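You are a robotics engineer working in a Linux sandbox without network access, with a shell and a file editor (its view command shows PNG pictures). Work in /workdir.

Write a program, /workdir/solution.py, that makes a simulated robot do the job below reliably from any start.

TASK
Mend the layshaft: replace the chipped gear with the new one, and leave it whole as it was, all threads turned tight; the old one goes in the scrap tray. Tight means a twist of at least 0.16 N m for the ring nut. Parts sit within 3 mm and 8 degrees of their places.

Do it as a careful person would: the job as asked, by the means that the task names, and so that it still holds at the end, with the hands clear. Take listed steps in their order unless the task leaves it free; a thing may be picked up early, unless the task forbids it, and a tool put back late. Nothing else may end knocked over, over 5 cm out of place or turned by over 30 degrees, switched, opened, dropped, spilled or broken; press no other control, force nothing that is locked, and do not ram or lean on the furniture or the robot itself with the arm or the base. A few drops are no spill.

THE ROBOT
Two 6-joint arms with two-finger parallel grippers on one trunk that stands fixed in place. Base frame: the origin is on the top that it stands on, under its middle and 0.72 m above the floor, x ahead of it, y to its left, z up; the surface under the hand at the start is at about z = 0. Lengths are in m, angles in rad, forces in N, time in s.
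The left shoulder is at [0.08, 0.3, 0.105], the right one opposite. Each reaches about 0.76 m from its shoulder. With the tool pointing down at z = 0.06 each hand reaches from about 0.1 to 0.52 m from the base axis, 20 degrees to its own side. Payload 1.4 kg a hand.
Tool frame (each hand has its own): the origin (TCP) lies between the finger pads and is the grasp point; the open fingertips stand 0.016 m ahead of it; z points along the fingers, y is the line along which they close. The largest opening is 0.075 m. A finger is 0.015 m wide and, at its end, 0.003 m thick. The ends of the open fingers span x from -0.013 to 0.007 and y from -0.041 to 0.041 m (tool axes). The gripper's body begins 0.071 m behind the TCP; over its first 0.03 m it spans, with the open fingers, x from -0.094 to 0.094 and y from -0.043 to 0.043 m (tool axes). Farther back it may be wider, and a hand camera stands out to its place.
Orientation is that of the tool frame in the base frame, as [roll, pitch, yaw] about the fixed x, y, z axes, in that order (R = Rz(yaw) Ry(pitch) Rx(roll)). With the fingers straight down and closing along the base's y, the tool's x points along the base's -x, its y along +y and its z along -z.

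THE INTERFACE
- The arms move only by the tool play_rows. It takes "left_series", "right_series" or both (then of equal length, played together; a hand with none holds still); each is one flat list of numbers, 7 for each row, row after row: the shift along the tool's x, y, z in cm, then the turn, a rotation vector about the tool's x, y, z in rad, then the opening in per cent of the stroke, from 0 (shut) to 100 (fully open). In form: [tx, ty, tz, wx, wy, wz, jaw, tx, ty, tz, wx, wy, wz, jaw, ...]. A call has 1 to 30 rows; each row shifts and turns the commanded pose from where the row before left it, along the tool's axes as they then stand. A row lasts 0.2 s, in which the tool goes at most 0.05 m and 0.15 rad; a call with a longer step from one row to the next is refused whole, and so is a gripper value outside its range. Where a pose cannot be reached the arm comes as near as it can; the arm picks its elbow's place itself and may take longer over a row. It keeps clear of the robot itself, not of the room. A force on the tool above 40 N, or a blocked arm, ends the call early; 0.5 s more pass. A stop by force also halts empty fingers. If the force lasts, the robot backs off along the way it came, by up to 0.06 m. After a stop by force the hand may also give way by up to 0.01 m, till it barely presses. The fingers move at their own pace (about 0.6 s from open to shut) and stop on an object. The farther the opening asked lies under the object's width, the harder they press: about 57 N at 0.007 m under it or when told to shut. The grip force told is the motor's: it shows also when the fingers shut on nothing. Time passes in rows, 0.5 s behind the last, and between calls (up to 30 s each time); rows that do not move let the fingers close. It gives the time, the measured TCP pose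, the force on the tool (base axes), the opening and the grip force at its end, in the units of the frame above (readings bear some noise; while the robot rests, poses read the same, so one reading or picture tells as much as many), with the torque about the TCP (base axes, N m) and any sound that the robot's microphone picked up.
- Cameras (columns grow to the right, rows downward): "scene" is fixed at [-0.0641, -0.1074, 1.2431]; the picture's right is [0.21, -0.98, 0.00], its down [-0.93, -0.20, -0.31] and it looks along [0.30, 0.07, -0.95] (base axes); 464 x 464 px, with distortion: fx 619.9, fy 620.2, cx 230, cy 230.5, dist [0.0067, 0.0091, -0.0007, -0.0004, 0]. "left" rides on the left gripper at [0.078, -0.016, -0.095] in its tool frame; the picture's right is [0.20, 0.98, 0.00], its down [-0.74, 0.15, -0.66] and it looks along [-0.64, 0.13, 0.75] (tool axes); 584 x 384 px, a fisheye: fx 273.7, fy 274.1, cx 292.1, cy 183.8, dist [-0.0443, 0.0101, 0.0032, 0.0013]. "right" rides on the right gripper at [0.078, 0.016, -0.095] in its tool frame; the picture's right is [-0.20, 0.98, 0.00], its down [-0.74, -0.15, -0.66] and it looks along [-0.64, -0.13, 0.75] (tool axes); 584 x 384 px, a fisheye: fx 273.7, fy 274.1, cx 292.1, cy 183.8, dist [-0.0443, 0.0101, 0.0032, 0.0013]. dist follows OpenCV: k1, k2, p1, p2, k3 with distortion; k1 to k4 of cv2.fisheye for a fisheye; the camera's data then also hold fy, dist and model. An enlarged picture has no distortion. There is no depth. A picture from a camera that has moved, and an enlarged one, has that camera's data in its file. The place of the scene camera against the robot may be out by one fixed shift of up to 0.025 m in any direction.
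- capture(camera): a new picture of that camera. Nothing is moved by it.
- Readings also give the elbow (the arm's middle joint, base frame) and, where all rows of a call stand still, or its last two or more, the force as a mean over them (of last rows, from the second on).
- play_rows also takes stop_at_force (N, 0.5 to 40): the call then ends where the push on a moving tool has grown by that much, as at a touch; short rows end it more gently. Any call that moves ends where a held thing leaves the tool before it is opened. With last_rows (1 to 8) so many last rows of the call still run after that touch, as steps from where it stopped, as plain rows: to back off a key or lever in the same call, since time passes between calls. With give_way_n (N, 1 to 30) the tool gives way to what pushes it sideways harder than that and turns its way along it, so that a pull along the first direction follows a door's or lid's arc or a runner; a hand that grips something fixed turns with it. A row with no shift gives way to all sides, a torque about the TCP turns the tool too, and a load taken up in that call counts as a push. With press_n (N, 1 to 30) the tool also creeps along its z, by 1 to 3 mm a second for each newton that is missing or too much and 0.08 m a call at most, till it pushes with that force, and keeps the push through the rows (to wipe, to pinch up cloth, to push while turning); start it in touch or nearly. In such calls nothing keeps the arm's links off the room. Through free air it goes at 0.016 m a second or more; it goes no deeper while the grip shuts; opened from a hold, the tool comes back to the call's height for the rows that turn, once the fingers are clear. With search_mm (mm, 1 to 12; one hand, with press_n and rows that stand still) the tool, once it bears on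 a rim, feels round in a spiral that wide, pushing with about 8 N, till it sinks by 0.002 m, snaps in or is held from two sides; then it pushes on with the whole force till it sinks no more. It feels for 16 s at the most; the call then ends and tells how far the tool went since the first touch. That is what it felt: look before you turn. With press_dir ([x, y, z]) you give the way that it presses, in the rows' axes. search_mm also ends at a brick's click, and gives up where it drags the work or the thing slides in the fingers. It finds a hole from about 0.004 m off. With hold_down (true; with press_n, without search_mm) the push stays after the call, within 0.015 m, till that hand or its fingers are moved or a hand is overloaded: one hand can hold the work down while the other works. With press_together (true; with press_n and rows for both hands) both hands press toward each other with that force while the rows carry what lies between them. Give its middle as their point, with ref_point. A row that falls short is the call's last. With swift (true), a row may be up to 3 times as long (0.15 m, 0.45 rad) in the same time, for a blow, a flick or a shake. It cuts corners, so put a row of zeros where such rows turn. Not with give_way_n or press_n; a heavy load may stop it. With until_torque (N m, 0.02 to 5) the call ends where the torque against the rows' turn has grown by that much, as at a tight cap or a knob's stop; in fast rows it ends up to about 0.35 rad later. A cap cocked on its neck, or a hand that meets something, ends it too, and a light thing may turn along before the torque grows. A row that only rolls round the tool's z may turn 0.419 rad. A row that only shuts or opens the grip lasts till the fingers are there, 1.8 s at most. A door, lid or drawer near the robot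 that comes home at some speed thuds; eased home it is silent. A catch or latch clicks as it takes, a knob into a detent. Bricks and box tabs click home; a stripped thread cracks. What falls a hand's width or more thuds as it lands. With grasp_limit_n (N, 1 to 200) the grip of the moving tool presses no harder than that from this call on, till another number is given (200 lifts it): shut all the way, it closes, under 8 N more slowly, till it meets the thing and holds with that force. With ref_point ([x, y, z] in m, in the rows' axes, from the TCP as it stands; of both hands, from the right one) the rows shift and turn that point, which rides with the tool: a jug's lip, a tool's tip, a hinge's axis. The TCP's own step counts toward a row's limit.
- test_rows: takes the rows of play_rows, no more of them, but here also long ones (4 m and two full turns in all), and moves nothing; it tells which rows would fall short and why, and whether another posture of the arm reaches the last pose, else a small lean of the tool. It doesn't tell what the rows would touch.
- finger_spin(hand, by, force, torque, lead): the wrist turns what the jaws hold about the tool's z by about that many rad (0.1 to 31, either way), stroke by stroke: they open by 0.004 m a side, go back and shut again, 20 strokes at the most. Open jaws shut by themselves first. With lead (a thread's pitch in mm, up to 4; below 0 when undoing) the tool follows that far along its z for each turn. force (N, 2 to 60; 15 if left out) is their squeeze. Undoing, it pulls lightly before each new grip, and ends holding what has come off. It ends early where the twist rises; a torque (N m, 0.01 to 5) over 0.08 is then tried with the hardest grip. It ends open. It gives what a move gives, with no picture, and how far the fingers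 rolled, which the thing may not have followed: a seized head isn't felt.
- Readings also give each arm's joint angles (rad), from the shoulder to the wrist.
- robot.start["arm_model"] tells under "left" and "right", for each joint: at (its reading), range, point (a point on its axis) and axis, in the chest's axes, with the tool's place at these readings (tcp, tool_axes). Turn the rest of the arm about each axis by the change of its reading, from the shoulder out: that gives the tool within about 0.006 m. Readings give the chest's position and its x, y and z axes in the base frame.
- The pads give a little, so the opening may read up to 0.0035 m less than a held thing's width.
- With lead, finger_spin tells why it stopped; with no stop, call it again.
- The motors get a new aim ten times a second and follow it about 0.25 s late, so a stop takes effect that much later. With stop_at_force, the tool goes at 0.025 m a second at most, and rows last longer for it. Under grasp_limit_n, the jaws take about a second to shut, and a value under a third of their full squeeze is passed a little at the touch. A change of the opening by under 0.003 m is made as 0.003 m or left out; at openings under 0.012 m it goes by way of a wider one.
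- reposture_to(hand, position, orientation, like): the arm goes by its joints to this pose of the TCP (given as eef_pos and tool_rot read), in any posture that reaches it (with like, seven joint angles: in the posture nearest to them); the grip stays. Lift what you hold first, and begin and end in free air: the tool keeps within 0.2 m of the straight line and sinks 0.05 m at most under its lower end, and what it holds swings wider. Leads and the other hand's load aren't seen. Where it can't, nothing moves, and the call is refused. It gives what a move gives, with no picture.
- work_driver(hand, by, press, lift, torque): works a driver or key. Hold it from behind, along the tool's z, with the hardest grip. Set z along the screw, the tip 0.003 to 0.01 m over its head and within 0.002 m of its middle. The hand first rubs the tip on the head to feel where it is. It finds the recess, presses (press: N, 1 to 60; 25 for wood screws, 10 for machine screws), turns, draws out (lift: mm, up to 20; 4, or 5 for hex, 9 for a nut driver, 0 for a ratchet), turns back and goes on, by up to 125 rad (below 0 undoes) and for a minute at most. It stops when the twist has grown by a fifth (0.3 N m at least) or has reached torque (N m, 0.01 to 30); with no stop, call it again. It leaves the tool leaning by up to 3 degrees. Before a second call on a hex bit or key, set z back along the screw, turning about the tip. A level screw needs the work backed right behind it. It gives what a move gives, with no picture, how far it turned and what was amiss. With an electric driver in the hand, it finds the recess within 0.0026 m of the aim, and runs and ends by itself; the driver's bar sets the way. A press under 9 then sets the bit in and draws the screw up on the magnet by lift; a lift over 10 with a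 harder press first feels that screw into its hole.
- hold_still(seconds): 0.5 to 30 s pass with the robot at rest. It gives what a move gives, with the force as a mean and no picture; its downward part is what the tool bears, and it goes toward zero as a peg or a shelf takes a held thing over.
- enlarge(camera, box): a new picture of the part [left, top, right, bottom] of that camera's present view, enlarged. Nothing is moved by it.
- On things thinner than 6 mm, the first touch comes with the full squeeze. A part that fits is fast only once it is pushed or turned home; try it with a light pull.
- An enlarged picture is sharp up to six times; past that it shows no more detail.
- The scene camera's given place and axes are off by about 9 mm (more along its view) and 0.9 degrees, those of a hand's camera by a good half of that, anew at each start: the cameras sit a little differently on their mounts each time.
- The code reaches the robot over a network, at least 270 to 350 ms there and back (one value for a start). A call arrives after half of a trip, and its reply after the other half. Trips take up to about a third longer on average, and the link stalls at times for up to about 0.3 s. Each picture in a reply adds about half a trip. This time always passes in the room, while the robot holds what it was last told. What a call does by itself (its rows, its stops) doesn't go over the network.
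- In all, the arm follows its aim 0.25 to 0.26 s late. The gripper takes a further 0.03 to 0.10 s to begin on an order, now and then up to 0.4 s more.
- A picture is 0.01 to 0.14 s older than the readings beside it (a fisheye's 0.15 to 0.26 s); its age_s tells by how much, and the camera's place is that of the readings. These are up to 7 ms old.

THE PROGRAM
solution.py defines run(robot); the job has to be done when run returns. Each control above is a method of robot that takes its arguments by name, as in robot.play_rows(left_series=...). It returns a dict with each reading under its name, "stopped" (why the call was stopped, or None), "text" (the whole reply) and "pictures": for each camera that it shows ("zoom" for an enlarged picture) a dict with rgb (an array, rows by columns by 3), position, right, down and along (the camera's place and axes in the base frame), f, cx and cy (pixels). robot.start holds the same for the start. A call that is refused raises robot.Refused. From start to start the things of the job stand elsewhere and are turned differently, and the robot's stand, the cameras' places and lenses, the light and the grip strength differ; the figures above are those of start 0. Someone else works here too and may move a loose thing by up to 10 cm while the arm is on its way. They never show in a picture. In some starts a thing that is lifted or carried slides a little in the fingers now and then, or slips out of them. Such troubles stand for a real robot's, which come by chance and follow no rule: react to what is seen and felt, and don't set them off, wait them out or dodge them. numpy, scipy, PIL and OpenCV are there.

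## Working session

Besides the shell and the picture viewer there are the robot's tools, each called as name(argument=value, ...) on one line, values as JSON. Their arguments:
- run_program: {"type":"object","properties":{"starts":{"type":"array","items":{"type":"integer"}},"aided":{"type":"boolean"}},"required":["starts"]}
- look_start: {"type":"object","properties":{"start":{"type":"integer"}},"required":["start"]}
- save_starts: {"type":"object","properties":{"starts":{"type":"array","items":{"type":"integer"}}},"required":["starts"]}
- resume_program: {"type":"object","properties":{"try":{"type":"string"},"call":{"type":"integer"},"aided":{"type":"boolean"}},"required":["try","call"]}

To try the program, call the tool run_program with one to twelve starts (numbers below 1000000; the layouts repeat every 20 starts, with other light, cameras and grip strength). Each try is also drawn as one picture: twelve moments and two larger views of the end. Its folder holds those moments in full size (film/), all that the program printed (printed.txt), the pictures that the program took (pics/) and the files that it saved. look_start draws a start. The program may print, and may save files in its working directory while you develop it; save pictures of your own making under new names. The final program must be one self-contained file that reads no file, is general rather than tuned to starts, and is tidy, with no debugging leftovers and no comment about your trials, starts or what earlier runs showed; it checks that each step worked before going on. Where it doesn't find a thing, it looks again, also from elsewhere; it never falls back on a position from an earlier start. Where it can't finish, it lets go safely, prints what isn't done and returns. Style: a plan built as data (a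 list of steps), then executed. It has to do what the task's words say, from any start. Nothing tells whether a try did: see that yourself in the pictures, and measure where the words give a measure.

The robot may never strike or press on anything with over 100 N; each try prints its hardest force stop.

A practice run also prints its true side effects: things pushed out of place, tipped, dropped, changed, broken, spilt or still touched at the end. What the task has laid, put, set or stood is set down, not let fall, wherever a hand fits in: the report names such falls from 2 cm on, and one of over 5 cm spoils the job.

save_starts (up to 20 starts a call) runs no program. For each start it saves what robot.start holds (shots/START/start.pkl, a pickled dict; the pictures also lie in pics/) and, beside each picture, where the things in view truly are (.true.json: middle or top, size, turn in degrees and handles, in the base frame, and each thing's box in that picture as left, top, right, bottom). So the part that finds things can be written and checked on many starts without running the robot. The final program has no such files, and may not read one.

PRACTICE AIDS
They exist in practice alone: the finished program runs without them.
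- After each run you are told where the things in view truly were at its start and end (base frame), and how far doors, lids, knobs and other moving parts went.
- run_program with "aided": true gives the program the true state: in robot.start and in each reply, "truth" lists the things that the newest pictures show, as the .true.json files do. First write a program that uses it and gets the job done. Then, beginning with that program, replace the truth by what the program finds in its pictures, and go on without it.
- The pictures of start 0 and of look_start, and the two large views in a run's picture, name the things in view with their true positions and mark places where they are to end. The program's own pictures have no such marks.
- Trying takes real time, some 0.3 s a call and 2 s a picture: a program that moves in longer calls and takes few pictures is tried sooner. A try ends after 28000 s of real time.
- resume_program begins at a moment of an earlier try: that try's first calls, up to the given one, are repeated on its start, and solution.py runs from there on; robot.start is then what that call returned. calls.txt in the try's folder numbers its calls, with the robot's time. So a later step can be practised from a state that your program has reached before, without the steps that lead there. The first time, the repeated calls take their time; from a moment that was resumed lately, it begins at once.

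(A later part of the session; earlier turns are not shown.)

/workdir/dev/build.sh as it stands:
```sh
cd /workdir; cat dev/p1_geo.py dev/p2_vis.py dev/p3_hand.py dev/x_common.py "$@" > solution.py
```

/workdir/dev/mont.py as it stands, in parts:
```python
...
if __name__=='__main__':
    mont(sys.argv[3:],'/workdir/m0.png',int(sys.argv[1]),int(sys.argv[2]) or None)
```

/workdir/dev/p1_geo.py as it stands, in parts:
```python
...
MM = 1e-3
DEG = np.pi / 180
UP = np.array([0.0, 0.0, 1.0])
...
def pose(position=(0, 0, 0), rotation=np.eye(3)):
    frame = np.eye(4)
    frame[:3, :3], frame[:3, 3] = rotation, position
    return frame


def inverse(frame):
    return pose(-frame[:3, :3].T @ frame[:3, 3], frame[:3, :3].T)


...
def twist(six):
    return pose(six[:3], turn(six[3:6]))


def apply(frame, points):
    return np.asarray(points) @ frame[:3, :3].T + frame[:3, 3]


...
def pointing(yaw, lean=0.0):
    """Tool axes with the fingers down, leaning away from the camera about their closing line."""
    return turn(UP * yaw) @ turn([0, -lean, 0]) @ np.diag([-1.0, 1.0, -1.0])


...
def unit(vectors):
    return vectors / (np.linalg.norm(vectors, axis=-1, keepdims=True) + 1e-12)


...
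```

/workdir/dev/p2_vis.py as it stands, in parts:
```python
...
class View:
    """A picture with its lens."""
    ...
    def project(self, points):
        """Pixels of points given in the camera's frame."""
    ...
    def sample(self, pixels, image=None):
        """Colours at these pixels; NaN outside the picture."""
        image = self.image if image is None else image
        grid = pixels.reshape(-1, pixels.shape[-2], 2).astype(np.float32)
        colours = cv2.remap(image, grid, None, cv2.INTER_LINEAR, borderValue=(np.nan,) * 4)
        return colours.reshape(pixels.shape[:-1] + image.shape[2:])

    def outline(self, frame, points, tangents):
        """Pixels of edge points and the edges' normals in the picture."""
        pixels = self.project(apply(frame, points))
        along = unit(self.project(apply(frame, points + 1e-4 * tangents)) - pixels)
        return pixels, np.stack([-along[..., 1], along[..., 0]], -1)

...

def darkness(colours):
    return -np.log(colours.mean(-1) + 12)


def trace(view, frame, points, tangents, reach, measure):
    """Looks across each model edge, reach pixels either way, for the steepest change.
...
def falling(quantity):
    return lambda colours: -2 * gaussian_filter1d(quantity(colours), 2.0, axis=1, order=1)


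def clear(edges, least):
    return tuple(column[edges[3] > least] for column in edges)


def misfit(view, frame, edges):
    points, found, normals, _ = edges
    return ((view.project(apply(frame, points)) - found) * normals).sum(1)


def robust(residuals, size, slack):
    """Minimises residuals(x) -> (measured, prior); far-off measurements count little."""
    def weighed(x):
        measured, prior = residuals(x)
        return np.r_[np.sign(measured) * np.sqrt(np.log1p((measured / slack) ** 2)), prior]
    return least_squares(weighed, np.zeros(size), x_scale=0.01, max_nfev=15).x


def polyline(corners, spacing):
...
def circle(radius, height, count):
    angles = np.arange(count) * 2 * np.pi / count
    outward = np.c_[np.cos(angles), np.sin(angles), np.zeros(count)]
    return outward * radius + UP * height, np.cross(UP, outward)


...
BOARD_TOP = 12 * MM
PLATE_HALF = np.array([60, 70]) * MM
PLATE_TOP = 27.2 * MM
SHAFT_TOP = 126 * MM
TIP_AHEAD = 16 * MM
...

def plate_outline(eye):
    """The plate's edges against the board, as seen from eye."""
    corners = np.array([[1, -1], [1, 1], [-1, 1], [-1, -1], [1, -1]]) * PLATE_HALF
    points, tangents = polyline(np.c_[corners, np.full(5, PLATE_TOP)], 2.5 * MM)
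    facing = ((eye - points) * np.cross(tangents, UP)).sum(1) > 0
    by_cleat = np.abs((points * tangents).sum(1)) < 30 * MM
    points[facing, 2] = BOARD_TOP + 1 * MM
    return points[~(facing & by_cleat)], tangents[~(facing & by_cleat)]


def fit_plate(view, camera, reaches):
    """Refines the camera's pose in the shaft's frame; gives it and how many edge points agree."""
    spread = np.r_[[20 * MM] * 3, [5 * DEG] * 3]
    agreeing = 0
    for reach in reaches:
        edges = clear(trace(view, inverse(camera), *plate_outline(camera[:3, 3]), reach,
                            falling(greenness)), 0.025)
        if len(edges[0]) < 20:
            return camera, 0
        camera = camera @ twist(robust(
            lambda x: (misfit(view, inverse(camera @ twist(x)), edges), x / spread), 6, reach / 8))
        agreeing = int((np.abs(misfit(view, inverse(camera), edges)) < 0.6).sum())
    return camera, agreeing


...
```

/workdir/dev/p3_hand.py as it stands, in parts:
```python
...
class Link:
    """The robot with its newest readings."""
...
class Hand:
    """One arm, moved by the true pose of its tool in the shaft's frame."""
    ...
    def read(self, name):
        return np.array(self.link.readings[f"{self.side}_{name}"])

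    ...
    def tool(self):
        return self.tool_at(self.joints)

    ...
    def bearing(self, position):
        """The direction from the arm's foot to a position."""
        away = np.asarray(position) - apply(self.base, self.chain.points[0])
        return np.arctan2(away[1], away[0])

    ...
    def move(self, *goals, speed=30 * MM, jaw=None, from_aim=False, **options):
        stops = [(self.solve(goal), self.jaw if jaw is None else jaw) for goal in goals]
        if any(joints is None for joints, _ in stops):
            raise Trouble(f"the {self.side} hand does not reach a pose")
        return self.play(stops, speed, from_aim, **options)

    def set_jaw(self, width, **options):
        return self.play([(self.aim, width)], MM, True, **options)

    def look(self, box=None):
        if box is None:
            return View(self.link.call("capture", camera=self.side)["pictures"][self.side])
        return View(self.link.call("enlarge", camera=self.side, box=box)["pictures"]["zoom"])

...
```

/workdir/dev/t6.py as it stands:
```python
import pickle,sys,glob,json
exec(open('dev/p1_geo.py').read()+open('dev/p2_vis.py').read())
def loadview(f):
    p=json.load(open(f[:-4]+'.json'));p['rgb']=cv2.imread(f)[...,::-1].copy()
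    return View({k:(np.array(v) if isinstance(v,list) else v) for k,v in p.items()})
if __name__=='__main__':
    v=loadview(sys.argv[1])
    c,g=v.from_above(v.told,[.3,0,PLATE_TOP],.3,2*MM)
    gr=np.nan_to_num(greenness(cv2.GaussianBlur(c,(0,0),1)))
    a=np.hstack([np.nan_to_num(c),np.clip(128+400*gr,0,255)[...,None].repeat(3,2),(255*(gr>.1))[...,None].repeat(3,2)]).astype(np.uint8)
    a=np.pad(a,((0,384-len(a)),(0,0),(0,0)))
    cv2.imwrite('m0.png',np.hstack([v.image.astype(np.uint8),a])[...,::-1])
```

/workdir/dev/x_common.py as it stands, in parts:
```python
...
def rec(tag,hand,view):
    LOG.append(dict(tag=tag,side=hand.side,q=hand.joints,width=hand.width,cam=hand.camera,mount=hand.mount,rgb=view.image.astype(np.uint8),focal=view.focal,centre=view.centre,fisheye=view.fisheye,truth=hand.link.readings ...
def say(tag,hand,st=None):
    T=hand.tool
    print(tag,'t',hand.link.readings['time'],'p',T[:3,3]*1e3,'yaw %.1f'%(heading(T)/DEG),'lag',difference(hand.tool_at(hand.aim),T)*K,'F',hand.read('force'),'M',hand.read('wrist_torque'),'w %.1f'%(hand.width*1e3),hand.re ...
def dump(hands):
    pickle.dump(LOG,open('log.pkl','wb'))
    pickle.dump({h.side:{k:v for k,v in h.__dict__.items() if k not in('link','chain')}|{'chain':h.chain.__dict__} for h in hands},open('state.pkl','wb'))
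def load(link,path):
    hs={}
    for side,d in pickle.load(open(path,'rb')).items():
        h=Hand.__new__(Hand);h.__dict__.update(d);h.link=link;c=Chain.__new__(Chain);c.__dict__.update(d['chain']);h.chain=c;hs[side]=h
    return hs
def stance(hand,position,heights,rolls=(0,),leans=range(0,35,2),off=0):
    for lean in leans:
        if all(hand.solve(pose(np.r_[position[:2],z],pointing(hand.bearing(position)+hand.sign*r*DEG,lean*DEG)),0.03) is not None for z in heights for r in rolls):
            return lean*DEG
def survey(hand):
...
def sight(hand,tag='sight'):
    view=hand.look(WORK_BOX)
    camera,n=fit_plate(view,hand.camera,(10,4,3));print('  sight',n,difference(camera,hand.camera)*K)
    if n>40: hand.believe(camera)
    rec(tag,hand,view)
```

resume_program(try="008_start3", call=36, aided=true)

```text
start 3: the program ran to its end; ended at 175 s after 72 calls; force stops 0; side effects: none; picture: runs/009_start3/film.png
truly, at the start (base frame, m): large gear middle [0.32, 0.05, 0.052], turned -90.0 degrees; new gear middle [0.316, -0.079, 0.018], turned -116.0 degrees; small gear middle [0.32, 0.05, 0.096], turned -90.0 degrees; bronze spacer middle [0.32, 0.05, 0.063], turned -90.0 degrees; shaft bearing middle [0.32, 0.05, 0.108], turned -90.0 degrees; ring nut middle [0.32, 0.05, 0.119], turned -90.0 degrees; chipped gear middle [0.32, 0.05, 0.074], turned -90.0 degrees; scrap tray top [0.34, -0.24, 0.016], turned -90.0 degrees; scrap tray middle [0.34, -0.24, 0.026], turned -90.0 degrees; gearbox board middle [0.325, 0.05, 0.01], turned -90.0 degrees; splined shaft middle [0.32, 0.05, 0.069], turned -90.0 degrees; leaflet middle [0.58, 0.05, 0.133], turned -90.0 degrees; mudguard middle [0.503, -0.598, 0.069], turned -90.0 degrees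; old engine middle [0.336, -0.706, 0.132], turned -90.0 degrees; polish pot middle [0.656, -0.645, 0.015], turned -90.0 degrees
truly, at the end (base frame, m): large gear middle [0.32, 0.05, 0.052], turned -90.0 degrees; new gear middle [0.316, -0.079, 0.018], turned -116.0 degrees; small gear middle [0.32, 0.05, 0.096], turned -90.0 degrees; bronze spacer middle [0.32, 0.05, 0.063], turned -90.0 degrees; shaft bearing middle [0.32, 0.05, 0.108], turned -90.0 degrees; ring nut middle [0.32, 0.05, 0.122], turned 53.0 degrees; chipped gear middle [0.32, 0.05, 0.074], turned -90.0 degrees; scrap tray top [0.34, -0.24, 0.016], turned -90.0 degrees; splined shaft middle [0.32, 0.05, 0.069], turned -90.0 degrees; gearbox board middle [0.325, 0.05, 0.01], turned -90.0 degrees; scrap tray middle [0.34, -0.24, 0.026], turned -90.0 degrees; leaflet middle [0.58, 0.05, 0.133], turned -90.0 degrees; mudguard middle [0.503, -0.598, 0.069], turned -90.0 degrees; old engine middle [0.336, -0.706, 0.132], turned -90.0 degrees; polish pot middle [0.656, -0.645, 0.015], turned -90.0 degrees
w -1.3 lag [-0.86  0.18  1.19 -0.25  0.28  1.07] F [-1.1  0.1  0.2] M [-0.12 -0.14 -0.09] w 26.7 16.0  
  sight 141 [-2.34  6.29  0.23 -1.78 -0.49 -0.45]
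[([0.32, 0.05, 0.121], -34.0, 0)] [([0.32, 0.05, 0.069], -90.0, 0)]
  sight 127 [ 1.74 -4.96  1.48  1.97  0.86  0.47]
shut t 108.8 p [  0.41   1.5  133.57] yaw -90.6 lag [-0.4  -0.38  0.39  0.07  0.09  0.46] F [-4.5  5.6 -1.3] M [-0.05 -0.01 -0.03] w 26.7 15.7  
turn t 114.5 p [ -1.01   0.79 133.29] yaw -1.1 lag [-0.11 -0.78  1.17 -0.18 -0.16  0.89] F [ 5.1 -3.2  1.8] M [ 0.04  0.05 -0.11] w 26.7 15.6  
  sight 140 [-1.97  5.51  1.   -1.95 -0.98 -0.41]
[([0.32, 0.05, 0.121], 55.0, 0)] [([0.32, 0.05, 0.069], -90.0, 0)]
  sight 128 [ 1.83 -6.11  1.37  1.93  0.88  0.41]
shut t 123.4 p [  1.27   1.02 133.91] yaw -90.2 lag [-1.27  0.09  0.55  0.08  0.17  0.  ] F [ 0.5 -1.8  0.8] M [-0.01 -0.05  0.08] w 27.0 16.1  
turn t 129.1 p [ -0.36  -0.58 134.39] yaw -0.9 lag [-0.75  0.58  0.58  0.04  0.08  0.72] F [ 5.8 -6.   2.5] M [ 0.17  0.11 -0.05] w 26.7 15.4  
  sight 138 [-2.78  6.85  0.7  -1.86 -0.74 -0.38]
[([0.32, 0.05, 0.121], 145.0, 0)] [([0.32, 0.05, 0.069], -90.0, 0)]
  sight 129 [ 0.69 -6.81  1.66  1.83  0.29  0.23]
shut t 138.1 p [  0.05   1.55 134.63] yaw -90.3 lag [-0.05 -0.43  0.34 -0.38  0.4   0.09] F [ 6. -6.  3.] M [ 0.11  0.13 -0.02] w 27.0 16.3  
turn t 143.8 p [ -2.52  -0.1  135.28] yaw -0.8 lag [ 1.41  0.1   0.19  0.11 -0.2   0.67] F [ 7.  -7.4  2.3] M [ 0.23  0.06 -0.05] w 27.0 16.5  
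  sight 144 [-0.9   6.5   0.83 -1.96 -0.21 -0.3 ]
[([0.32, 0.05, 0.122], -126.0, 0)] [([0.32, 0.05, 0.069], -90.0, 0)]
  sight 129 [ 1.68 -5.62  3.08  1.62  0.33  0.39]
shut t 152.8 p [  1.     1.24 134.8 ] yaw -90.2 lag [-1.   -0.12  0.66 -0.23  0.41  0.04] F [ 4.  -4.1  0.9] M [ 0.15  0.03 -0.01] w 27.0 15.8  
turn t 158.5 p [ -1.2    0.02 134.68] yaw -1.0 lag [ 0.09 -0.02  1.29 -0.19 -0.28  0.78] F [ 3.7 -5.1  1.8] M [ 0.12 -0.02 -0.06] w 27.0 16.1  
  sight 144 [-2.52  5.85 -0.48 -1.66 -0.45 -0.41]
[([0.32, 0.05, 0.122], -37.0, 0)] [([0.32, 0.05, 0.069], -90.0, 0)]
  sight 126 [ 2.17 -5.88  1.85  1.84  0.68  0.44]
shut t 167.3 p [  0.66   0.36 136.04] yaw -90.3 lag [-0.66  0.75 -0.08  0.38  0.34  0.15] F [ 4.9 -4.9  2. ] M [0.13 0.19 0.  ] w 27.0 16.3  
turn t 173.0 p [ -1.15  -0.34 135.81] yaw -1.1 lag [ 0.03  0.34  0.65 -0.07 -0.09  0.92] F [ 1.2 -2.4 -0.7] M [-0.13 -0.1  -0.09] w 27.0 15.1  
  sight 143 [-2.99  6.71  0.23 -1.8  -0.77 -0.47]
[([0.32, 0.05, 0.122], 53.0, 0)] [([0.32, 0.05, 0.069], -90.0, 0)]
```

```bash
cd /workdir; cat > dev/lg.py <<'EOF'
import pickle,sys,glob,json,time
exec(open('/workdir/dev/p1_geo.py').read()+open('/workdir/dev/p2_vis.py').read())
np.set_printoptions(precision=2,suppress=True,linewidth=200)
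K=np.array([1e3,1e3,1e3,1/DEG,1/DEG,1/DEG])
def getlog(run):
    L=pickle.load(open(f'/workdir/runs/{run}/log.pkl','rb'))
    for d in L:
        v=View.__new__(View);v.image=d['rgb'].astype(np.float32);v.focal=d['focal'];v.centre=d['centre'];v.fisheye=d['fisheye'];d['v']=v
    return L
def draw(v,uv,col=(255,0,255),s=1,im=None):
    if im is None: im=cv2.resize(v.image.astype(np.uint8),None,fx=s,fy=s,interpolation=cv2.INTER_CUBIC)
    for u in uv:
        if np.isfinite(u).all():
            x,y=np.round((u+.5)*s-.5).astype(int)
            if 0<=x<im.shape[1] and 0<=y<im.shape[0]: im[y:y+(s>1)+1,x:x+(s>1)+1]=col
    return im
def show(ims,cols=3,name='/workdir/m0.png'):
    ims=[np.nan_to_num(i).astype(np.uint8) for i in ims]
    h=max(i.shape[0] for i in ims);w=max(i.shape[1] for i in ims)
    ims=[np.pad(i if i.ndim==3 else i[...,None].repeat(3,2),((0,h-i.shape[0]),(0,w-i.shape[1]),(0,0))) for i in ims]
    cols=min(cols,len(ims))
    while len(ims)%cols: ims.append(ims[0]*0)
    cv2.imwrite(name,np.vstack([np.hstack(ims[i:i+cols]) for i in range(0,len(ims),cols)])[...,::-1])
EOF
python3 - <<'EOF'
import sys;sys.path.insert(0,'dev')
from lg import *
L=getlog('009_start3');ims=[]
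for d in L[-3:-1]:
    v=d['v'];T=d['cam'];e=clear(trace(v,inverse(T),*plate_outline(T[:3,3]),3,falling(greenness)),.025)
    im=draw(v,e[1][e[0][:,2]>.02],s=1);im=draw(v,e[1][e[0][:,2]<.02],(0,255,255),s=1,im=im)
    ims.append(draw(v,v.project(apply(inverse(T),circle(.005,.126,30)[0])),(255,0,0),im=im));print(T[:3,3])
ims.append(L[-1]['rgb'])
show(ims)
EOF
```

```text
[-0.02  0.07  0.22]
[-0.08 -0.01  0.22]
```

View /workdir/m0.png

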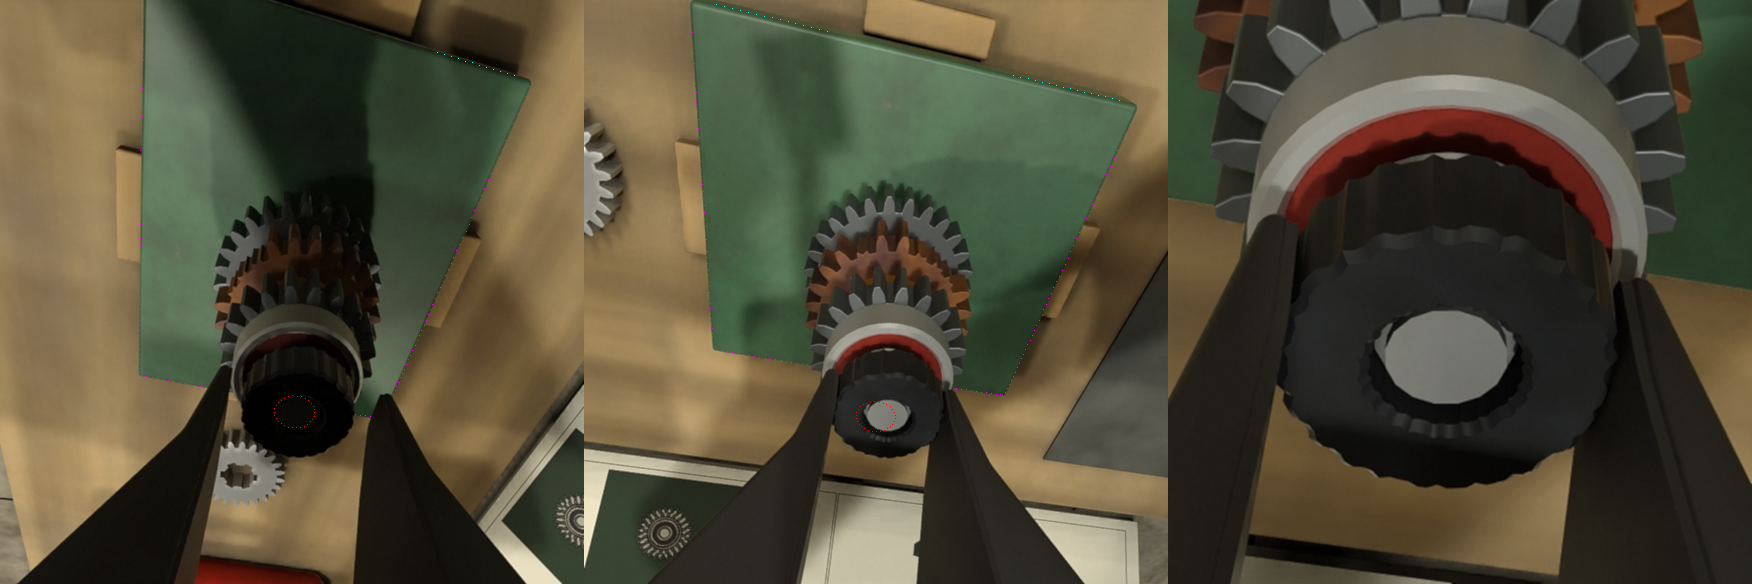

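```bash
cd /workdir; cat > dev/t7.py <<'EOF'
import sys;sys.path.insert(0,'dev')
from lg import *
from scipy.sparse import lil_matrix
D=[]
for s,side,S in ((3,'left',[.32,.05,0]),(8,'right',[.27,-.05,0])):
    st,log=pickle.load(open(f'runs/005_start{s}/log.pkl','rb'))
    for k,(tag,r,raw,z) in enumerate(log[:20]):
        if k<5:continue
        v=View(z);w=View(raw)
        T,n0=fit_plate(w,inverse(pose(S))@w.told,(25,12,4))
        T,n=fit_plate(v,T,(8,3,3))
        pe=clear(trace(v,inverse(T),*plate_outline(T[:3,3]),3,falling(greenness)),.025)
        # bright disc centre by template
        pts,tan=circle(5*MM,SHAFT_TOP,40);uv,nn=v.outline(inverse(T),pts,tan)
        g=cv2.GaussianBlur(v.image.mean(-1),(0,0),1)
        sh=np.stack(np.meshgrid(*[np.arange(-15,16)]*2),-1).reshape(-1,1,2)
        c=uv.mean(0);sc=v.sample(c+(uv-c)*.85+sh,g).mean(1)-v.sample(c+(uv-c)*1.35+sh,g).mean(1)
        v2=View(z);v2.centre=v.centre+sh[sc.argmax(),0]
        e=trace(v2,inverse(T),pts,tan,4,falling(lambda c:c.mean(-1)))
        far=(e[0][:,:2]@unit(T[:2,3]))<1e-3
        D.append((s,k,v,T,pe,tuple(a[far] for a in e)))
def F(g,d,x):
    s,k,v,T,pe,e=d
    W=inverse(T@twist(x*[1e-3,1e-3,1e-3,1e-2,1e-2,1e-2]))
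    P=pe[0].copy();low=P[:,2]<.02
    P=P*[g[0]/60,g[1]/70,1];P[:,2]=np.where(low,g[3],g[2])/1e3
    Q=e[0]*[g[4]/5,g[4]/5,1]+[g[5]/1e3,g[6]/1e3,0]
    return np.r_[misfit(v,W,(P,)+pe[1:]),misfit(v,W,(Q,)+e[1:])]
g0=np.array([60,70,27.2,13,5,0,0.]);G=len(g0)
N=[len(F(g0,d,np.zeros(6))) for d in D];M=lil_matrix((sum(N)+1,G+6*len(D)));M[:,:G]=1;c=0
for i,n in enumerate(N): M[c:c+n,G+6*i:G+6+6*i]=1;c+=n
r=least_squares(lambda x:np.concatenate([F(x[:G],d,x[G+6*i:G+6+6*i]) for i,d in enumerate(D)]+[[(x[0]+x[1]-130)*10]]),np.r_[g0,np.zeros(6*len(D))],jac_sparsity=M,loss='soft_l1',f_scale=.3,max_nfev=100,x_scale='jac',tr_options=dict(atol=1e-12,btol=1e-12,maxiter=2000))
print(r.x[:G],np.median(abs(r.fun)),np.mean(abs(r.fun)))
for i,d in enumerate(D):
    f=F(r.x[:G],d,r.x[G+6*i:G+6+6*i]);P=d[4][0];n=len(P);out=[]
    for name,m in (('+x',P[:,0]>.0599),('+y',P[:,1]>.0699),('-x',P[:,0]<-.0599),('-y',P[:,1]<-.0699)):
        if m.sum()>3:
            t=P[m,1 if 'x' in name else 0]/.065;ff=f[:n][m]
            out.append('%s%s n%2d %5.2f/%5.2f/%4.2f'%(name,'L' if P[m,2].max()<.02 else ' ',m.sum(),np.median(ff),np.median(ff[t>np.median(t)])-np.median(ff[t<=np.median(t)]),np.median(abs(ff-np.median(ff)))))
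    if i%2==0:print(d[0],d[1],d[3][:2,3]*1e3,r.x[G+6*i+3:G+6+6*i]*.573,out,'%.2f'%np.median(abs(f[n:])))
EOF
python3 dev/t7.py
```

```text
[60.01 69.99 29.46 25.13  5.89 -0.36 -0.23] 0.20725630331331513 0.4274910691572073
3 5 [-71.74  53.15] [ 0.03 -0.41 -0.36] ['+x  n32  0.05/-0.16/0.12', '+y  n34 -0.05/ 0.28/0.15', '-xL n16  0.06/-0.09/0.05', '-y  n45 -0.04/ 0.17/0.15'] 0.45
3 7 [-73.44  14.08] [0.59 0.03 0.  ] ['+x  n34 -0.16/-0.13/0.10', '+y  n48  0.10/ 0.13/0.28', '-xL n32 -0.03/ 0.11/0.07', '-y  n48  0.10/ 0.57/0.29'] 0.76
3 9 [-45.96 -55.3 ] [-0.22 -0.12 -0.09] ['+x  n48 -0.01/ 0.07/0.25', '+y  n48  0.06/-0.65/0.22', '-x  n51  0.05/ 0.29/0.26', '-y  n43  0.12/ 0.62/0.26'] 0.15
3 11 [-42.92 -55.79] [-0.21 -0.11 -0.08] ['+x  n56  0.01/-0.07/0.21', '+y  n48  0.08/-0.56/0.22', '-x  n51  0.05/ 0.29/0.21', '-y  n42  0.14/ 0.81/0.33'] 0.19
3 13 [-73.68  14.28] [ 0.63  0.02 -0.01] ['+x  n34 -0.12/-0.13/0.09', '+y  n48  0.08/ 0.20/0.25', '-xL n32  0.01/ 0.21/0.07', '-y  n48  0.11/ 0.63/0.30'] 0.65
3 15 [-23.48  70.46] [ 0.11 -0.31 -0.23] ['+x  n56  0.00/ 0.08/0.17', '+yL n20 -0.23/ 0.33/0.42', '-x  n52  0.07/ 0.12/0.11', '-y  n23 -0.17/ 0.41/0.18'] 1.50
3 17 [48.94 59.77] [-0.15  0.06  0.01] ['+x  n48  0.03/-0.50/0.39', '+y  n38 -0.14/-0.34/0.27', '-x  n41 -0.03/ 0.05/0.09', '-y  n37  0.04/-0.11/0.19'] 0.56
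3 19 [-24.92  70.64] [ 0.38 -0.24 -0.21] ['+x  n56 -0.08/-0.12/0.20', '+yL n18  0.10/-0.49/0.43', '-x  n53 -0.01/-0.04/0.10', '-y  n25 -0.07/ 0.37/0.23'] 1.54
8 6 [-65.24 -46.62] [0.07 0.08 0.06] ['+x  n35 -0.04/ 0.27/0.21', '+y  n43  0.01/ 0.19/0.19', '-xL n32 -0.02/ 0.01/0.06', '-y  n48  0.09/-0.07/0.19'] 0.45
8 8 [-74.57  25.9 ] [ 0.16 -0.42 -0.39] ['+x  n32  0.03/-0.06/0.10', '+y  n45 -0.00/ 0.26/0.15', '-xL n24  0.05/-0.15/0.12', '-y  n48 -0.07/ 0.14/0.12'] 0.87
8 10 [-13.35  78.8 ] [0.29 0.26 0.21] ['+x  n56 -0.09/ 0.01/0.18', '+yL n12  0.09/ 0.47/0.21', '-x  n49 -0.02/-0.23/0.15', '-y  n27  0.04/-0.13/0.13'] 1.42
8 12 [-72.59  28.27] [ 0.26 -0.21 -0.24] ['+x  n33 -0.05/-0.12/0.11', '+y  n44  0.03/ 0.18/0.14', '-xL n20 -0.00/-0.20/0.13', '-y  n48 -0.03/ 0.16/0.15'] 1.26
8 14 [-63.31 -46.8 ] [0.05 0.06 0.04] ['+x  n36 -0.04/ 0.27/0.18', '+y  n44 -0.00/ 0.13/0.15', '-xL n32  0.00/-0.04/0.07', '-y  n48  0.07/ 0.05/0.15'] 0.31
8 16 [ 17.14 -84.59] [0.39 0.17 0.08] ['+x  n56  0.04/ 0.13/0.15', '+y  n31 -0.08/ 0.02/0.19', '-x  n56  0.03/ 0.18/0.11', '-yL n24 -0.03/ 0.04/0.10'] 0.66
8 18 [ 17.86 -82.28] [ 0.16 -0.01 -0.02] ['+x  n56  0.09/ 0.02/0.12', '+y  n32 -0.23/-0.26/0.23', '-x  n56  0.11/ 0.00/0.08', '-yL n24 -0.12/-0.01/0.12'] 0.27
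```

```bash
cd /workdir; python3 - <<'EOF'
import sys;sys.path.insert(0,'dev')
from lg import *
from t6 import loadview
L=getlog('009_start3');ims=[]
d=L[-2];v=d['v'];T=d['cam'];e=clear(trace(v,inverse(T),*plate_outline(T[:3,3]),3,falling(greenness)),.025)
im=draw(v,e[1],s=5)
ims=[im[250:750,2200:2800],im[0:500,500:1100],im[1400:1900,500:1100]]
z=cv2.imread('runs/003_start2/pics/001_zoom.png')[...,::-1]
z=(255*(z/255)**.7).astype(np.uint8)
ims.append(cv2.resize(z[339:464,160:310],None,fx=4,fy=4,interpolation=cv2.INTER_CUBIC))
ims.append(cv2.resize(z[290:415,0:150],None,fx=4,fy=4,interpolation=cv2.INTER_CUBIC))
z=cv2.imread('runs/003_start14/pics/001_zoom.png')[...,::-1]
ims.append(cv2.resize(z[339:464,314:464],None,fx=4,fy=4,interpolation=cv2.INTER_CUBIC))
show(ims)
EOF
```

```text
(no output)
```

View /workdir/m0.png

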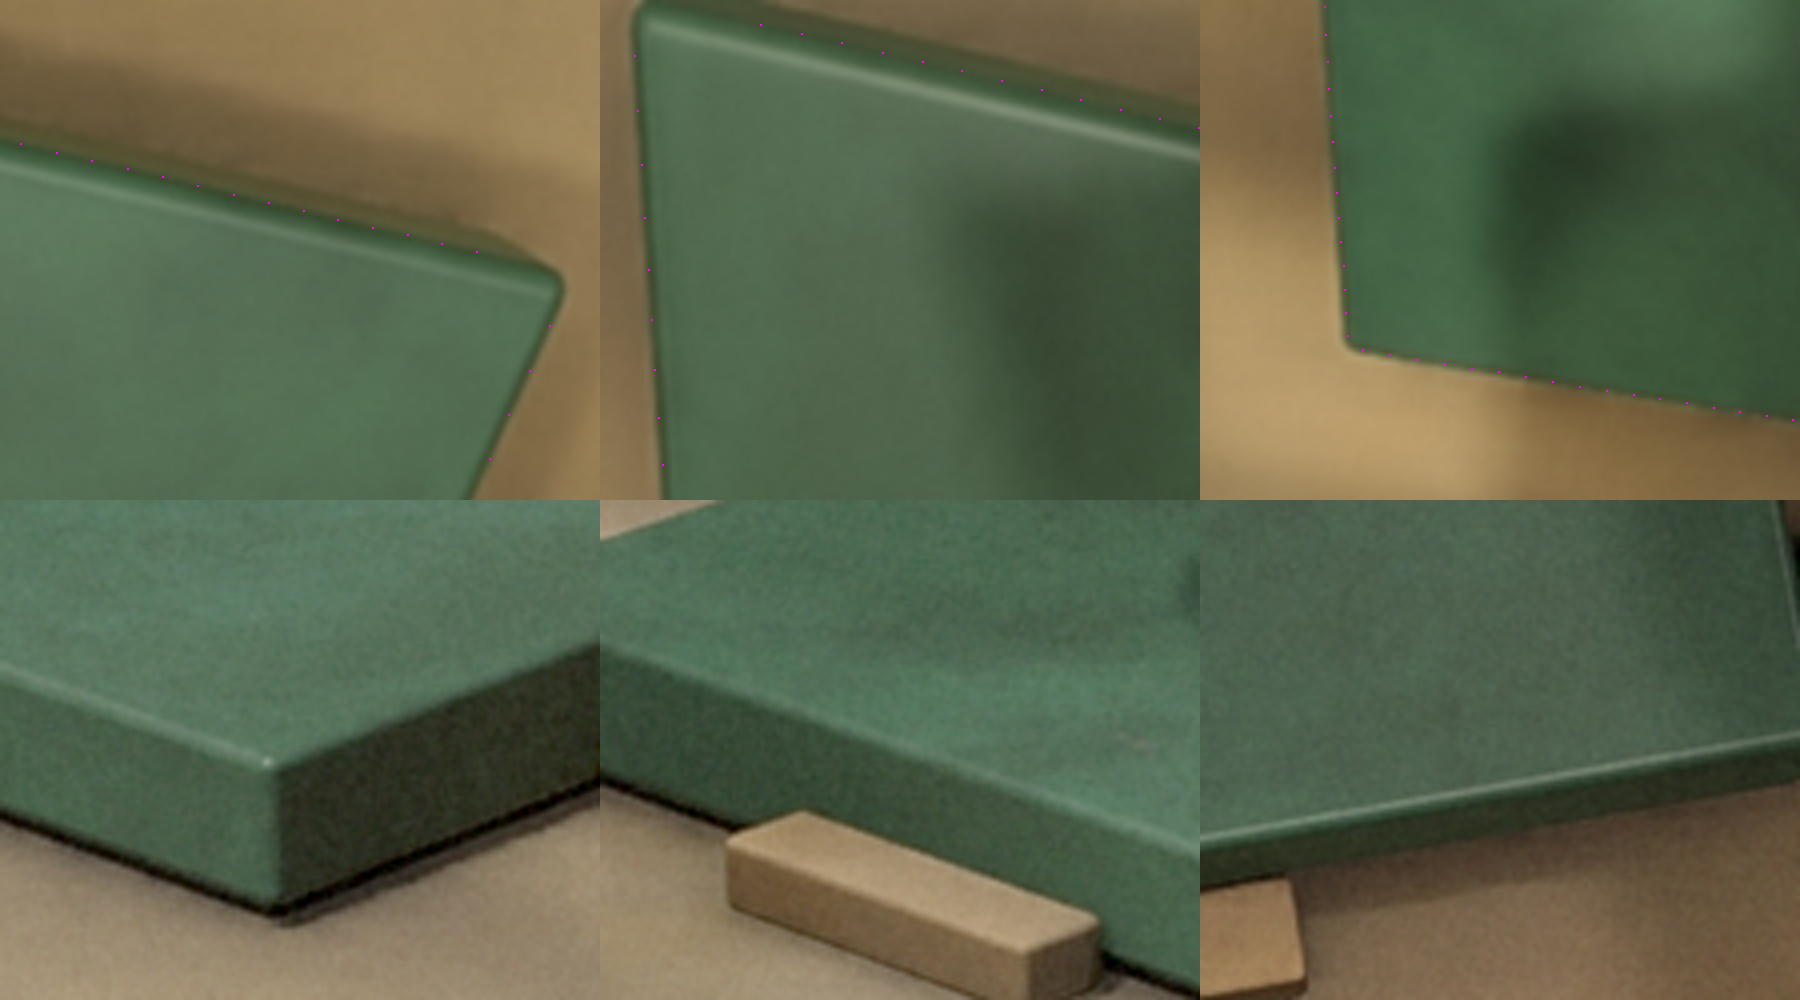

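```bash
cd /workdir; cat > dev/t7.py <<'EOF'
import sys;sys.path.insert(0,'dev')
from lg import *
from scipy.sparse import lil_matrix
def lin(c):
    s=c[...,1]-c[...,0]
    return s/(np.nanmean(c[...,1]+c[...,0],1,keepdims=True)+12)
def outline2(eye,top=28*MM,r=1.5*MM,hx=60*MM,hy=70*MM,drop=0):
    corners=np.array([[1,-1],[1,1],[-1,1],[-1,-1],[1,-1]])*PLATE_HALF
    P,Tn=polyline(np.c_[corners,np.full(5,top)],2.5*MM)
    keep=np.abs(P[:,:2]).min(1)<1
    P=P*[hx/.06,hy/.07,1];out=np.cross(Tn,UP)
    a=np.arctan2(((P-eye)*out).sum(1),eye[2]-top)
    b=np.maximum(a,0)[:,None]
    return P+r*((np.cos(b)-1)*out+(np.sin(b)-1)*UP)-(a<0)[:,None]*drop*UP,Tn,a
import warnings;warnings.simplefilter('ignore')
D=[]
meas=lin if sys.argv[1]=='lin' else greenness
for s,side,S in ((3,'left',[.32,.05,0]),(8,'right',[.27,-.05,0])):
    st,log=pickle.load(open(f'runs/005_start{s}/log.pkl','rb'))
    for k,(tag,r,raw,z) in enumerate(log[:20]):
        if k<5:continue
        v=View(z);w=View(raw)
        T,n0=fit_plate(w,inverse(pose(S))@w.told,(25,12,4))
        for reach in (8,4,3):
            pe=trace(v,inverse(T),*outline2(T[:3,3])[:2],reach,falling(meas));ok=pe[3]>.025
            T=T@twist(robust(lambda x:(misfit(v,inverse(T@twist(x)),clear(pe,.025)),x*0),6,reach/8))
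        pts,tan=circle(5.9*MM,125.1*MM,40);uv,nn=v.outline(inverse(T),pts,tan)
        g=cv2.GaussianBlur(v.image.mean(-1),(0,0),1)
        sh=np.stack(np.meshgrid(*[np.arange(-15,16)]*2),-1).reshape(-1,1,2)
        c=uv.mean(0);sc=v.sample(c+(uv-c)*.88+sh,g).mean(1)-v.sample(c+(uv-c)*1.12+sh,g).mean(1)
        v2=View(z);v2.centre=v.centre+sh[sc.argmax(),0]
        e=trace(v2,inverse(T),pts,tan,2,falling(lambda c:c.mean(-1)))
        if np.median(e[3])>4: D.append((s,k,v,T,pe,ok,clear(e,3)))
def F(g,d,x):
    s,k,v,T,pe,ok,e=d
    W=inverse(T@twist(x*[1e-3,1e-3,1e-3,1e-2,1e-2,1e-2]))
    P=outline2(T[:3,3],g[2]*MM,g[3]*MM,g[0]*MM,g[1]*MM,g[7]*MM)[0]
    Q=e[0]*[g[4]/5.9,g[4]/5.9,1]+[g[5]/1e3,g[6]/1e3,0]
    return np.r_[misfit(v,W,(P,)+pe[1:])[ok],misfit(v,W,(Q,)+e[1:])]
g0=np.array([60,70,28,1.5,5.9,0,0.,0]);G=len(g0)
N=[len(F(g0,d,np.zeros(6))) for d in D];M=lil_matrix((sum(N)+1,G+6*len(D)));M[:,:G]=1;c=0
for i,n in enumerate(N): M[c:c+n,G+6*i:G+6+6*i]=1;c+=n
r=least_squares(lambda x:np.concatenate([F(x[:G],d,x[G+6*i:G+6+6*i]) for i,d in enumerate(D)]+[[(x[0]+x[1]-130)*10]]),np.r_[g0,np.zeros(6*len(D))],jac_sparsity=M,loss='soft_l1',f_scale=.3,max_nfev=100,x_scale='jac',tr_options=dict(atol=1e-12,btol=1e-12,maxiter=2000))
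print(r.x[:G],np.median(abs(r.fun)),np.mean(abs(r.fun)))
E=[]
for i,d in enumerate(D):
    x=r.x[G+6*i:G+6+6*i];n=d[5].sum()
    x2=least_squares(lambda y:F(r.x[:G],d,y)[:n],x,loss='soft_l1',f_scale=.3).x
    S=[1e-3]*3+[1e-2]*3
    E.append(apply(d[3]@twist(x2*S)@inverse(d[3]@twist(x*S)),[0,0,.126])*1e3-[0,0,126])
print(np.array(E).T,np.array(E).std(0))
EOF
python3 dev/t7.py lin; python3 dev/t7.py ratio
```

```text
[60.02 69.98 29.6   2.09  6.08  0.05  0.   -0.39] 0.13765334489737827 0.2544280104086931
[[-0.46 -0.24 -0.04 -0.02  0.21 -0.02  0.12 -0.03 -0.06 -0.04 -0.07  0.13 -0.15  0.34 -0.1  -0.3  -0.16 -0.06 -0.12  0.1   0.07  0.13 -0.13 -0.17 -0.18 -0.   -0.16  0.12 -0.  ]
 [-0.55  0.08  0.12 -0.14  0.05 -0.08 -0.01 -0.14  0.09  0.14  0.28 -0.36 -0.3  -0.59  0.4   0.18 -0.08 -0.02  0.04  0.24  0.12  0.18  0.11 -0.12 -0.02  0.09  0.27  0.1  -0.08]
 [-0.03 -0.05 -0.01 -0.02  0.05 -0.02  0.02 -0.01 -0.01 -0.01 -0.07  0.1   0.09  0.18 -0.11 -0.07 -0.05 -0.01 -0.03 -0.04 -0.02 -0.02 -0.04 -0.06 -0.04  0.04  0.11  0.03 -0.03]] [0.16 0.23 0.06]
[60.03 69.97 31.52  4.52  6.07 -0.11 -0.12 -1.5 ] 0.19481509563955643 0.3502154013600657
[[ 0.39 -0.34 -0.07 -0.    0.16  0.04  0.22 -0.02 -0.12 -0.08 -0.31 -0.05 -0.19  0.25 -0.48 -0.06 -0.19 -0.1  -0.07  0.17  0.61 -0.03 -0.1  -0.16 -0.27 -0.17  0.47  0.14  0.11]
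 [ 0.4   0.18  0.21 -0.05 -0.06 -0.16  0.01 -0.02  0.22  0.28  0.   -0.26  0.01 -0.73  0.18  0.41 -0.07 -0.02  0.1   0.29  0.21  0.16  0.2  -0.09 -0.02  0.01 -0.15 -0.02 -0.01]
 [-0.08 -0.07 -0.01  0.    0.02 -0.03  0.04  0.   -0.03 -0.03 -0.02  0.08  0.03  0.16 -0.07  0.04 -0.06 -0.03 -0.03 -0.03 -0.02 -0.02 -0.05 -0.06 -0.05  0.02 -0.14 -0.02  0.  ]] [0.24 0.22 0.05]
```

```bash
cd /workdir
python3 - <<'EOF'
s=open('dev/p2_vis.py').read()
a=s.index('def plate_outline');b=s.index('def fit_plate')
s=s[:a]+'''def plate_outline(eye):
    """The plate's rounded top edges as seen from eye, less those over a side in plain view."""
    corners = np.array([[1, -1], [1, 1], [-1, 1], [-1, -1], [1, -1]]) * PLATE_HALF
    points, tangents = polyline(np.c_[corners, np.full(5, PLATE_TOP)], 2.5 * MM)
    outward = np.cross(tangents, UP)
    slant = np.arctan2(((points - eye) * outward).sum(1), eye[2] - PLATE_TOP)
    grazed = np.maximum(slant, 0)[:, None]
    points += PLATE_ROUND * ((np.cos(grazed) - 1) * outward + (np.sin(grazed) - 1) * UP)
    points[slant < -20 * DEG, 2] = BOARD_TOP + PLATE_ROUND
    by_cleat = np.abs((points * tangents).sum(1)) < 30 * MM
    keep = (slant > -11 * DEG) | ((slant < -20 * DEG) & ~by_cleat)
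    return points[keep], tangents[keep]


'''+s[b:]
s=s.replace("PLATE_TOP = 27.2 * MM","PLATE_TOP = 30 * MM\nPLATE_ROUND = 2 * MM")
s=s.replace("falling(greenness))","falling(green_along))")
s=s.replace('''def darkness(''','''def green_along(lines):
    level = np.nan_to_num(lines[..., 1] + lines[..., 0]).mean(1, keepdims=True)
    return (lines[..., 1] - lines[..., 0]) / (level + 12)


def darkness(''')
open('dev/p2_vis.py','w').write(s)
EOF
cat >> dev/x_common.py <<'EOF'
def truth(link,name):
    return [(t['centre'],t['yaw'],t['tilt']) for t in link.readings.get('truth',[]) if t['name']==name and 'centre' in t]
EOF
cat > dev/x2.py <<'EOF'
def run(robot):
    link=Link(robot);L=Hand(link,'left');R=Hand(link,'right')
    try:
        survey(L)
        h=L;O=np.zeros(3)
        lean=stance(h,O,[.128,.15],(-60,0,60));print('lean',lean/DEG)
        y0=h.bearing(O)
        def at(z,roll): 
            R=pointing(y0+roll*DEG,lean)
            return pose(np.r_[0,0,z]-R@[0,0,TIP_AHEAD],R)
        h.move(at(.134,-60),jaw=.040);sight(h)
        z=.116
        h.move(at(z,-60),speed=5*MM);sight(h)
        for k in range(36):
            h.move(at(z,-60))
            h.set_jaw(0.0245 if k else 0)
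            z0=z;z+=.00033
            say('turn %d'%k,h,h.move(*[at(z0+(z-z0)*(r+60)/120,r) for r in np.linspace(-60,60,18)[1:]],from_aim=True))
            p=h.tool[2,3]
            if k>5:
                say('pull',h,h.move(at(z+.004,60),from_aim=True,speed=2*MM));rise=h.tool[2,3]-p
            sight(h,'turned')
            print(truth(link,'ring nut'),truth(link,'splined shaft'))
            if k>5:
                if truth(link,'ring nut')[0][0][2]>z+.0065 : break
                h.move(at(z,60),from_aim=True)
            h.set_jaw(.038)
            h.move(*[at(z,r) for r in np.linspace(60,-60,9)[1:]])
            if k%3==0: sight(h)
        rec('nut',h,h.look([250,100,350,200]))
    finally: dump([L,R])
EOF
sh dev/build.sh dev/x2.py
```

```text
(no output)
```

run_program(starts=[3], aided=true)

```text
start 3: the program ran to its end; ended at 322 s after 162 calls; force stops 0; side effects: ls nut is still touched; picture: runs/010_start3/film.png
truly, at the start (base frame, m): large gear middle [0.32, 0.05, 0.052], turned -90.0 degrees; new gear middle [0.316, -0.079, 0.018], turned -116.0 degrees; small gear middle [0.32, 0.05, 0.096], turned -90.0 degrees; bronze spacer middle [0.32, 0.05, 0.063], turned -90.0 degrees; shaft bearing middle [0.32, 0.05, 0.108], turned -90.0 degrees; ring nut middle [0.32, 0.05, 0.119], turned -90.0 degrees; chipped gear middle [0.32, 0.05, 0.074], turned -90.0 degrees; scrap tray top [0.34, -0.24, 0.016], turned -90.0 degrees; scrap tray middle [0.34, -0.24, 0.026], turned -90.0 degrees; gearbox board middle [0.325, 0.05, 0.01], turned -90.0 degrees; splined shaft middle [0.32, 0.05, 0.069], turned -90.0 degrees; leaflet middle [0.58, 0.05, 0.133], turned -90.0 degrees; mudguard middle [0.503, -0.598, 0.069],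 turned -90.0 degrees; old engine middle [0.336, -0.706, 0.132], turned -90.0 degrees; polish pot middle [0.656, -0.645, 0.015], turned -90.0 degrees
truly, at the end (base frame, m): large gear middle [0.32, 0.05, 0.052], turned -90.0 degrees; new gear middle [0.316, -0.079, 0.018], turned -116.0 degrees; small gear middle [0.32, 0.05, 0.096], turned -90.0 degrees; bronze spacer middle [0.32, 0.05, 0.085], turned -90.0 degrees; shaft bearing middle [0.32, 0.05, 0.108], turned -94.0 degrees; ring nut middle [0.32, 0.049, 0.132], turned 13.0 degrees; chipped gear middle [0.32, 0.05, 0.074], turned -90.0 degrees; scrap tray top [0.34, -0.24, 0.016], turned -90.0 degrees; splined shaft middle [0.32, 0.05, 0.069], turned -90.0 degrees; gearbox board middle [0.325, 0.05, 0.01], turned -90.0 degrees; scrap tray middle [0.34, -0.24, 0.026], turned -90.0 degrees; leaflet middle [0.58, 0.05, 0.133], turned -90.0 degrees; mudguard middle [0.503, -0.598, 0.069], turned -90.0 degrees; old engine middle [0.336, -0.706, 0.132], turned -90.0 degrees; polish pot middle [0.656, -0.645, 0.015], turned -90.0 degrees
 [  0.     0.18 136.61] yaw 14.4 lag [-0.54 -0.32 -0.01  0.04  0.31  0.79] F [ 3.3 -2.3  0.5] M [0.03 0.   0.  ] w 26.7 14.8  
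pull t 238.5 p [  0.39   0.77 137.36] yaw 14.5 lag [-0.93 -0.91  3.24 -0.18  0.05  0.67] F [ -8.4   7.3 -14. ] M [-0.1  -0.12 -0.01] w 26.7 15.0  
  sight 155 [ 0.96  1.17  0.16 -0.74 -0.06 -0.24]
[([0.32, 0.05, 0.125], 137.0, 0)] [([0.32, 0.05, 0.069], -90.0, 0)]
turn 14 t 253.6 p [ -0.09  -0.63 137.02] yaw 14.1 lag [-0.45  0.49 -0.08 -0.17  0.37  1.01] F [ 4.5 -4.7  3.2] M [-0.01  0.05 -0.1 ] w 26.7 15.8  
pull t 254.9 p [ -0.48  -0.3  136.98] yaw 14.1 lag [-0.06  0.16  3.96 -0.39  0.1   1.01] F [ -6.8   5.6 -11. ] M [-0.15 -0.11 -0.03] w 26.7 15.9  
  sight 154 [ 1.42  0.61  0.51 -0.19 -0.03  0.19]
[([0.32, 0.05, 0.126], -105.0, 0)] [([0.32, 0.05, 0.069], -90.0, 0)]
turn 15 t 269.8 p [  1.81  -0.18 137.11] yaw 14.7 lag [-2.35  0.03  0.16 -0.22  0.54  0.47] F [ 5.2 -4.2  4.4] M [ 0.01  0.06 -0.06] w 27.3 15.8  
pull t 271.0 p [  1.36   0.14 137.9 ] yaw 14.8 lag [-1.9  -0.28  3.37 -0.4   0.32  0.36] F [ -6.1   5.5 -12.1] M [-0.15 -0.11 -0.02] w 27.3 16.1  
  sight 150 [-0.61  0.03 -0.54  0.11  0.01 -0.11]
[([0.32, 0.05, 0.126], 15.0, 0)] [([0.32, 0.05, 0.069], -90.0, 0)]
  sight 171 [-1.8  -1.57  1.1   0.86  0.01  0.2 ]
turn 16 t 286.4 p [  0.2    0.54 137.3 ] yaw 14.1 lag [-0.74 -0.68  0.3  -0.43  0.22  1.03] F [ 3.5 -3.5  1.7] M [-0.25 -0.12 -0.04] w 26.7 14.3  
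pull t 287.7 p [  0.24  -0.03 138.09] yaw 14.2 lag [-0.78 -0.11  3.51 -0.43  0.22  0.98] F [ -8.9   7.5 -14.2] M [-0.16 -0.09 -0.07] w 26.7 15.0  
  sight 154 [ 1.05  1.91  0.49 -0.77  0.13 -0.25]
[([0.32, 0.05, 0.126], 134.0, 0)] [([0.32, 0.05, 0.069], -90.0, 0)]
turn 17 t 302.7 p [  0.52   0.28 138.46] yaw 14.4 lag [-1.06 -0.42 -0.53  0.02  0.31  0.76] F [ 3.7 -2.8  3. ] M [-0.15 -0.11 -0.09] w 26.7 15.8  
pull t 304.0 p [  0.31   0.46 138.14] yaw 14.4 lag [-0.85 -0.6   3.79 -0.27 -0.04  0.77] F [ -6.6   5.8 -10.1] M [-0.14 -0.12 -0.03] w 26.7 16.0  
  sight 155 [ 0.15 -0.34  0.45 -0.04 -0.17  0.06]
[([0.32, 0.05, 0.127], -106.0, 0)] [([0.32, 0.05, 0.069], -90.0, 0)]
turn 18 t 319.0 p [  1.52   0.13 137.3 ] yaw 14.3 lag [-2.06 -0.27  0.96 -0.11  0.54  0.81] F [ 5.9 -4.2  3.4] M [ 0.09  0.06 -0.04] w 27.0 15.8  
pull t 320.5 p [  1.7   -0.31 141.75] yaw 14.5 lag [-2.24  0.16  0.51  0.09  0.68  0.7 ] F [-2.7  0.8 -3.2] M [ 0.01 -0.05 -0.03] w 27.0 15.4  
  sight 154 [-0.13  0.14  0.23  0.01  0.   -0.04]
[([0.32, 0.049, 0.132], 13.0, 1)] [([0.32, 0.05, 0.069], -90.0, 0)]
```

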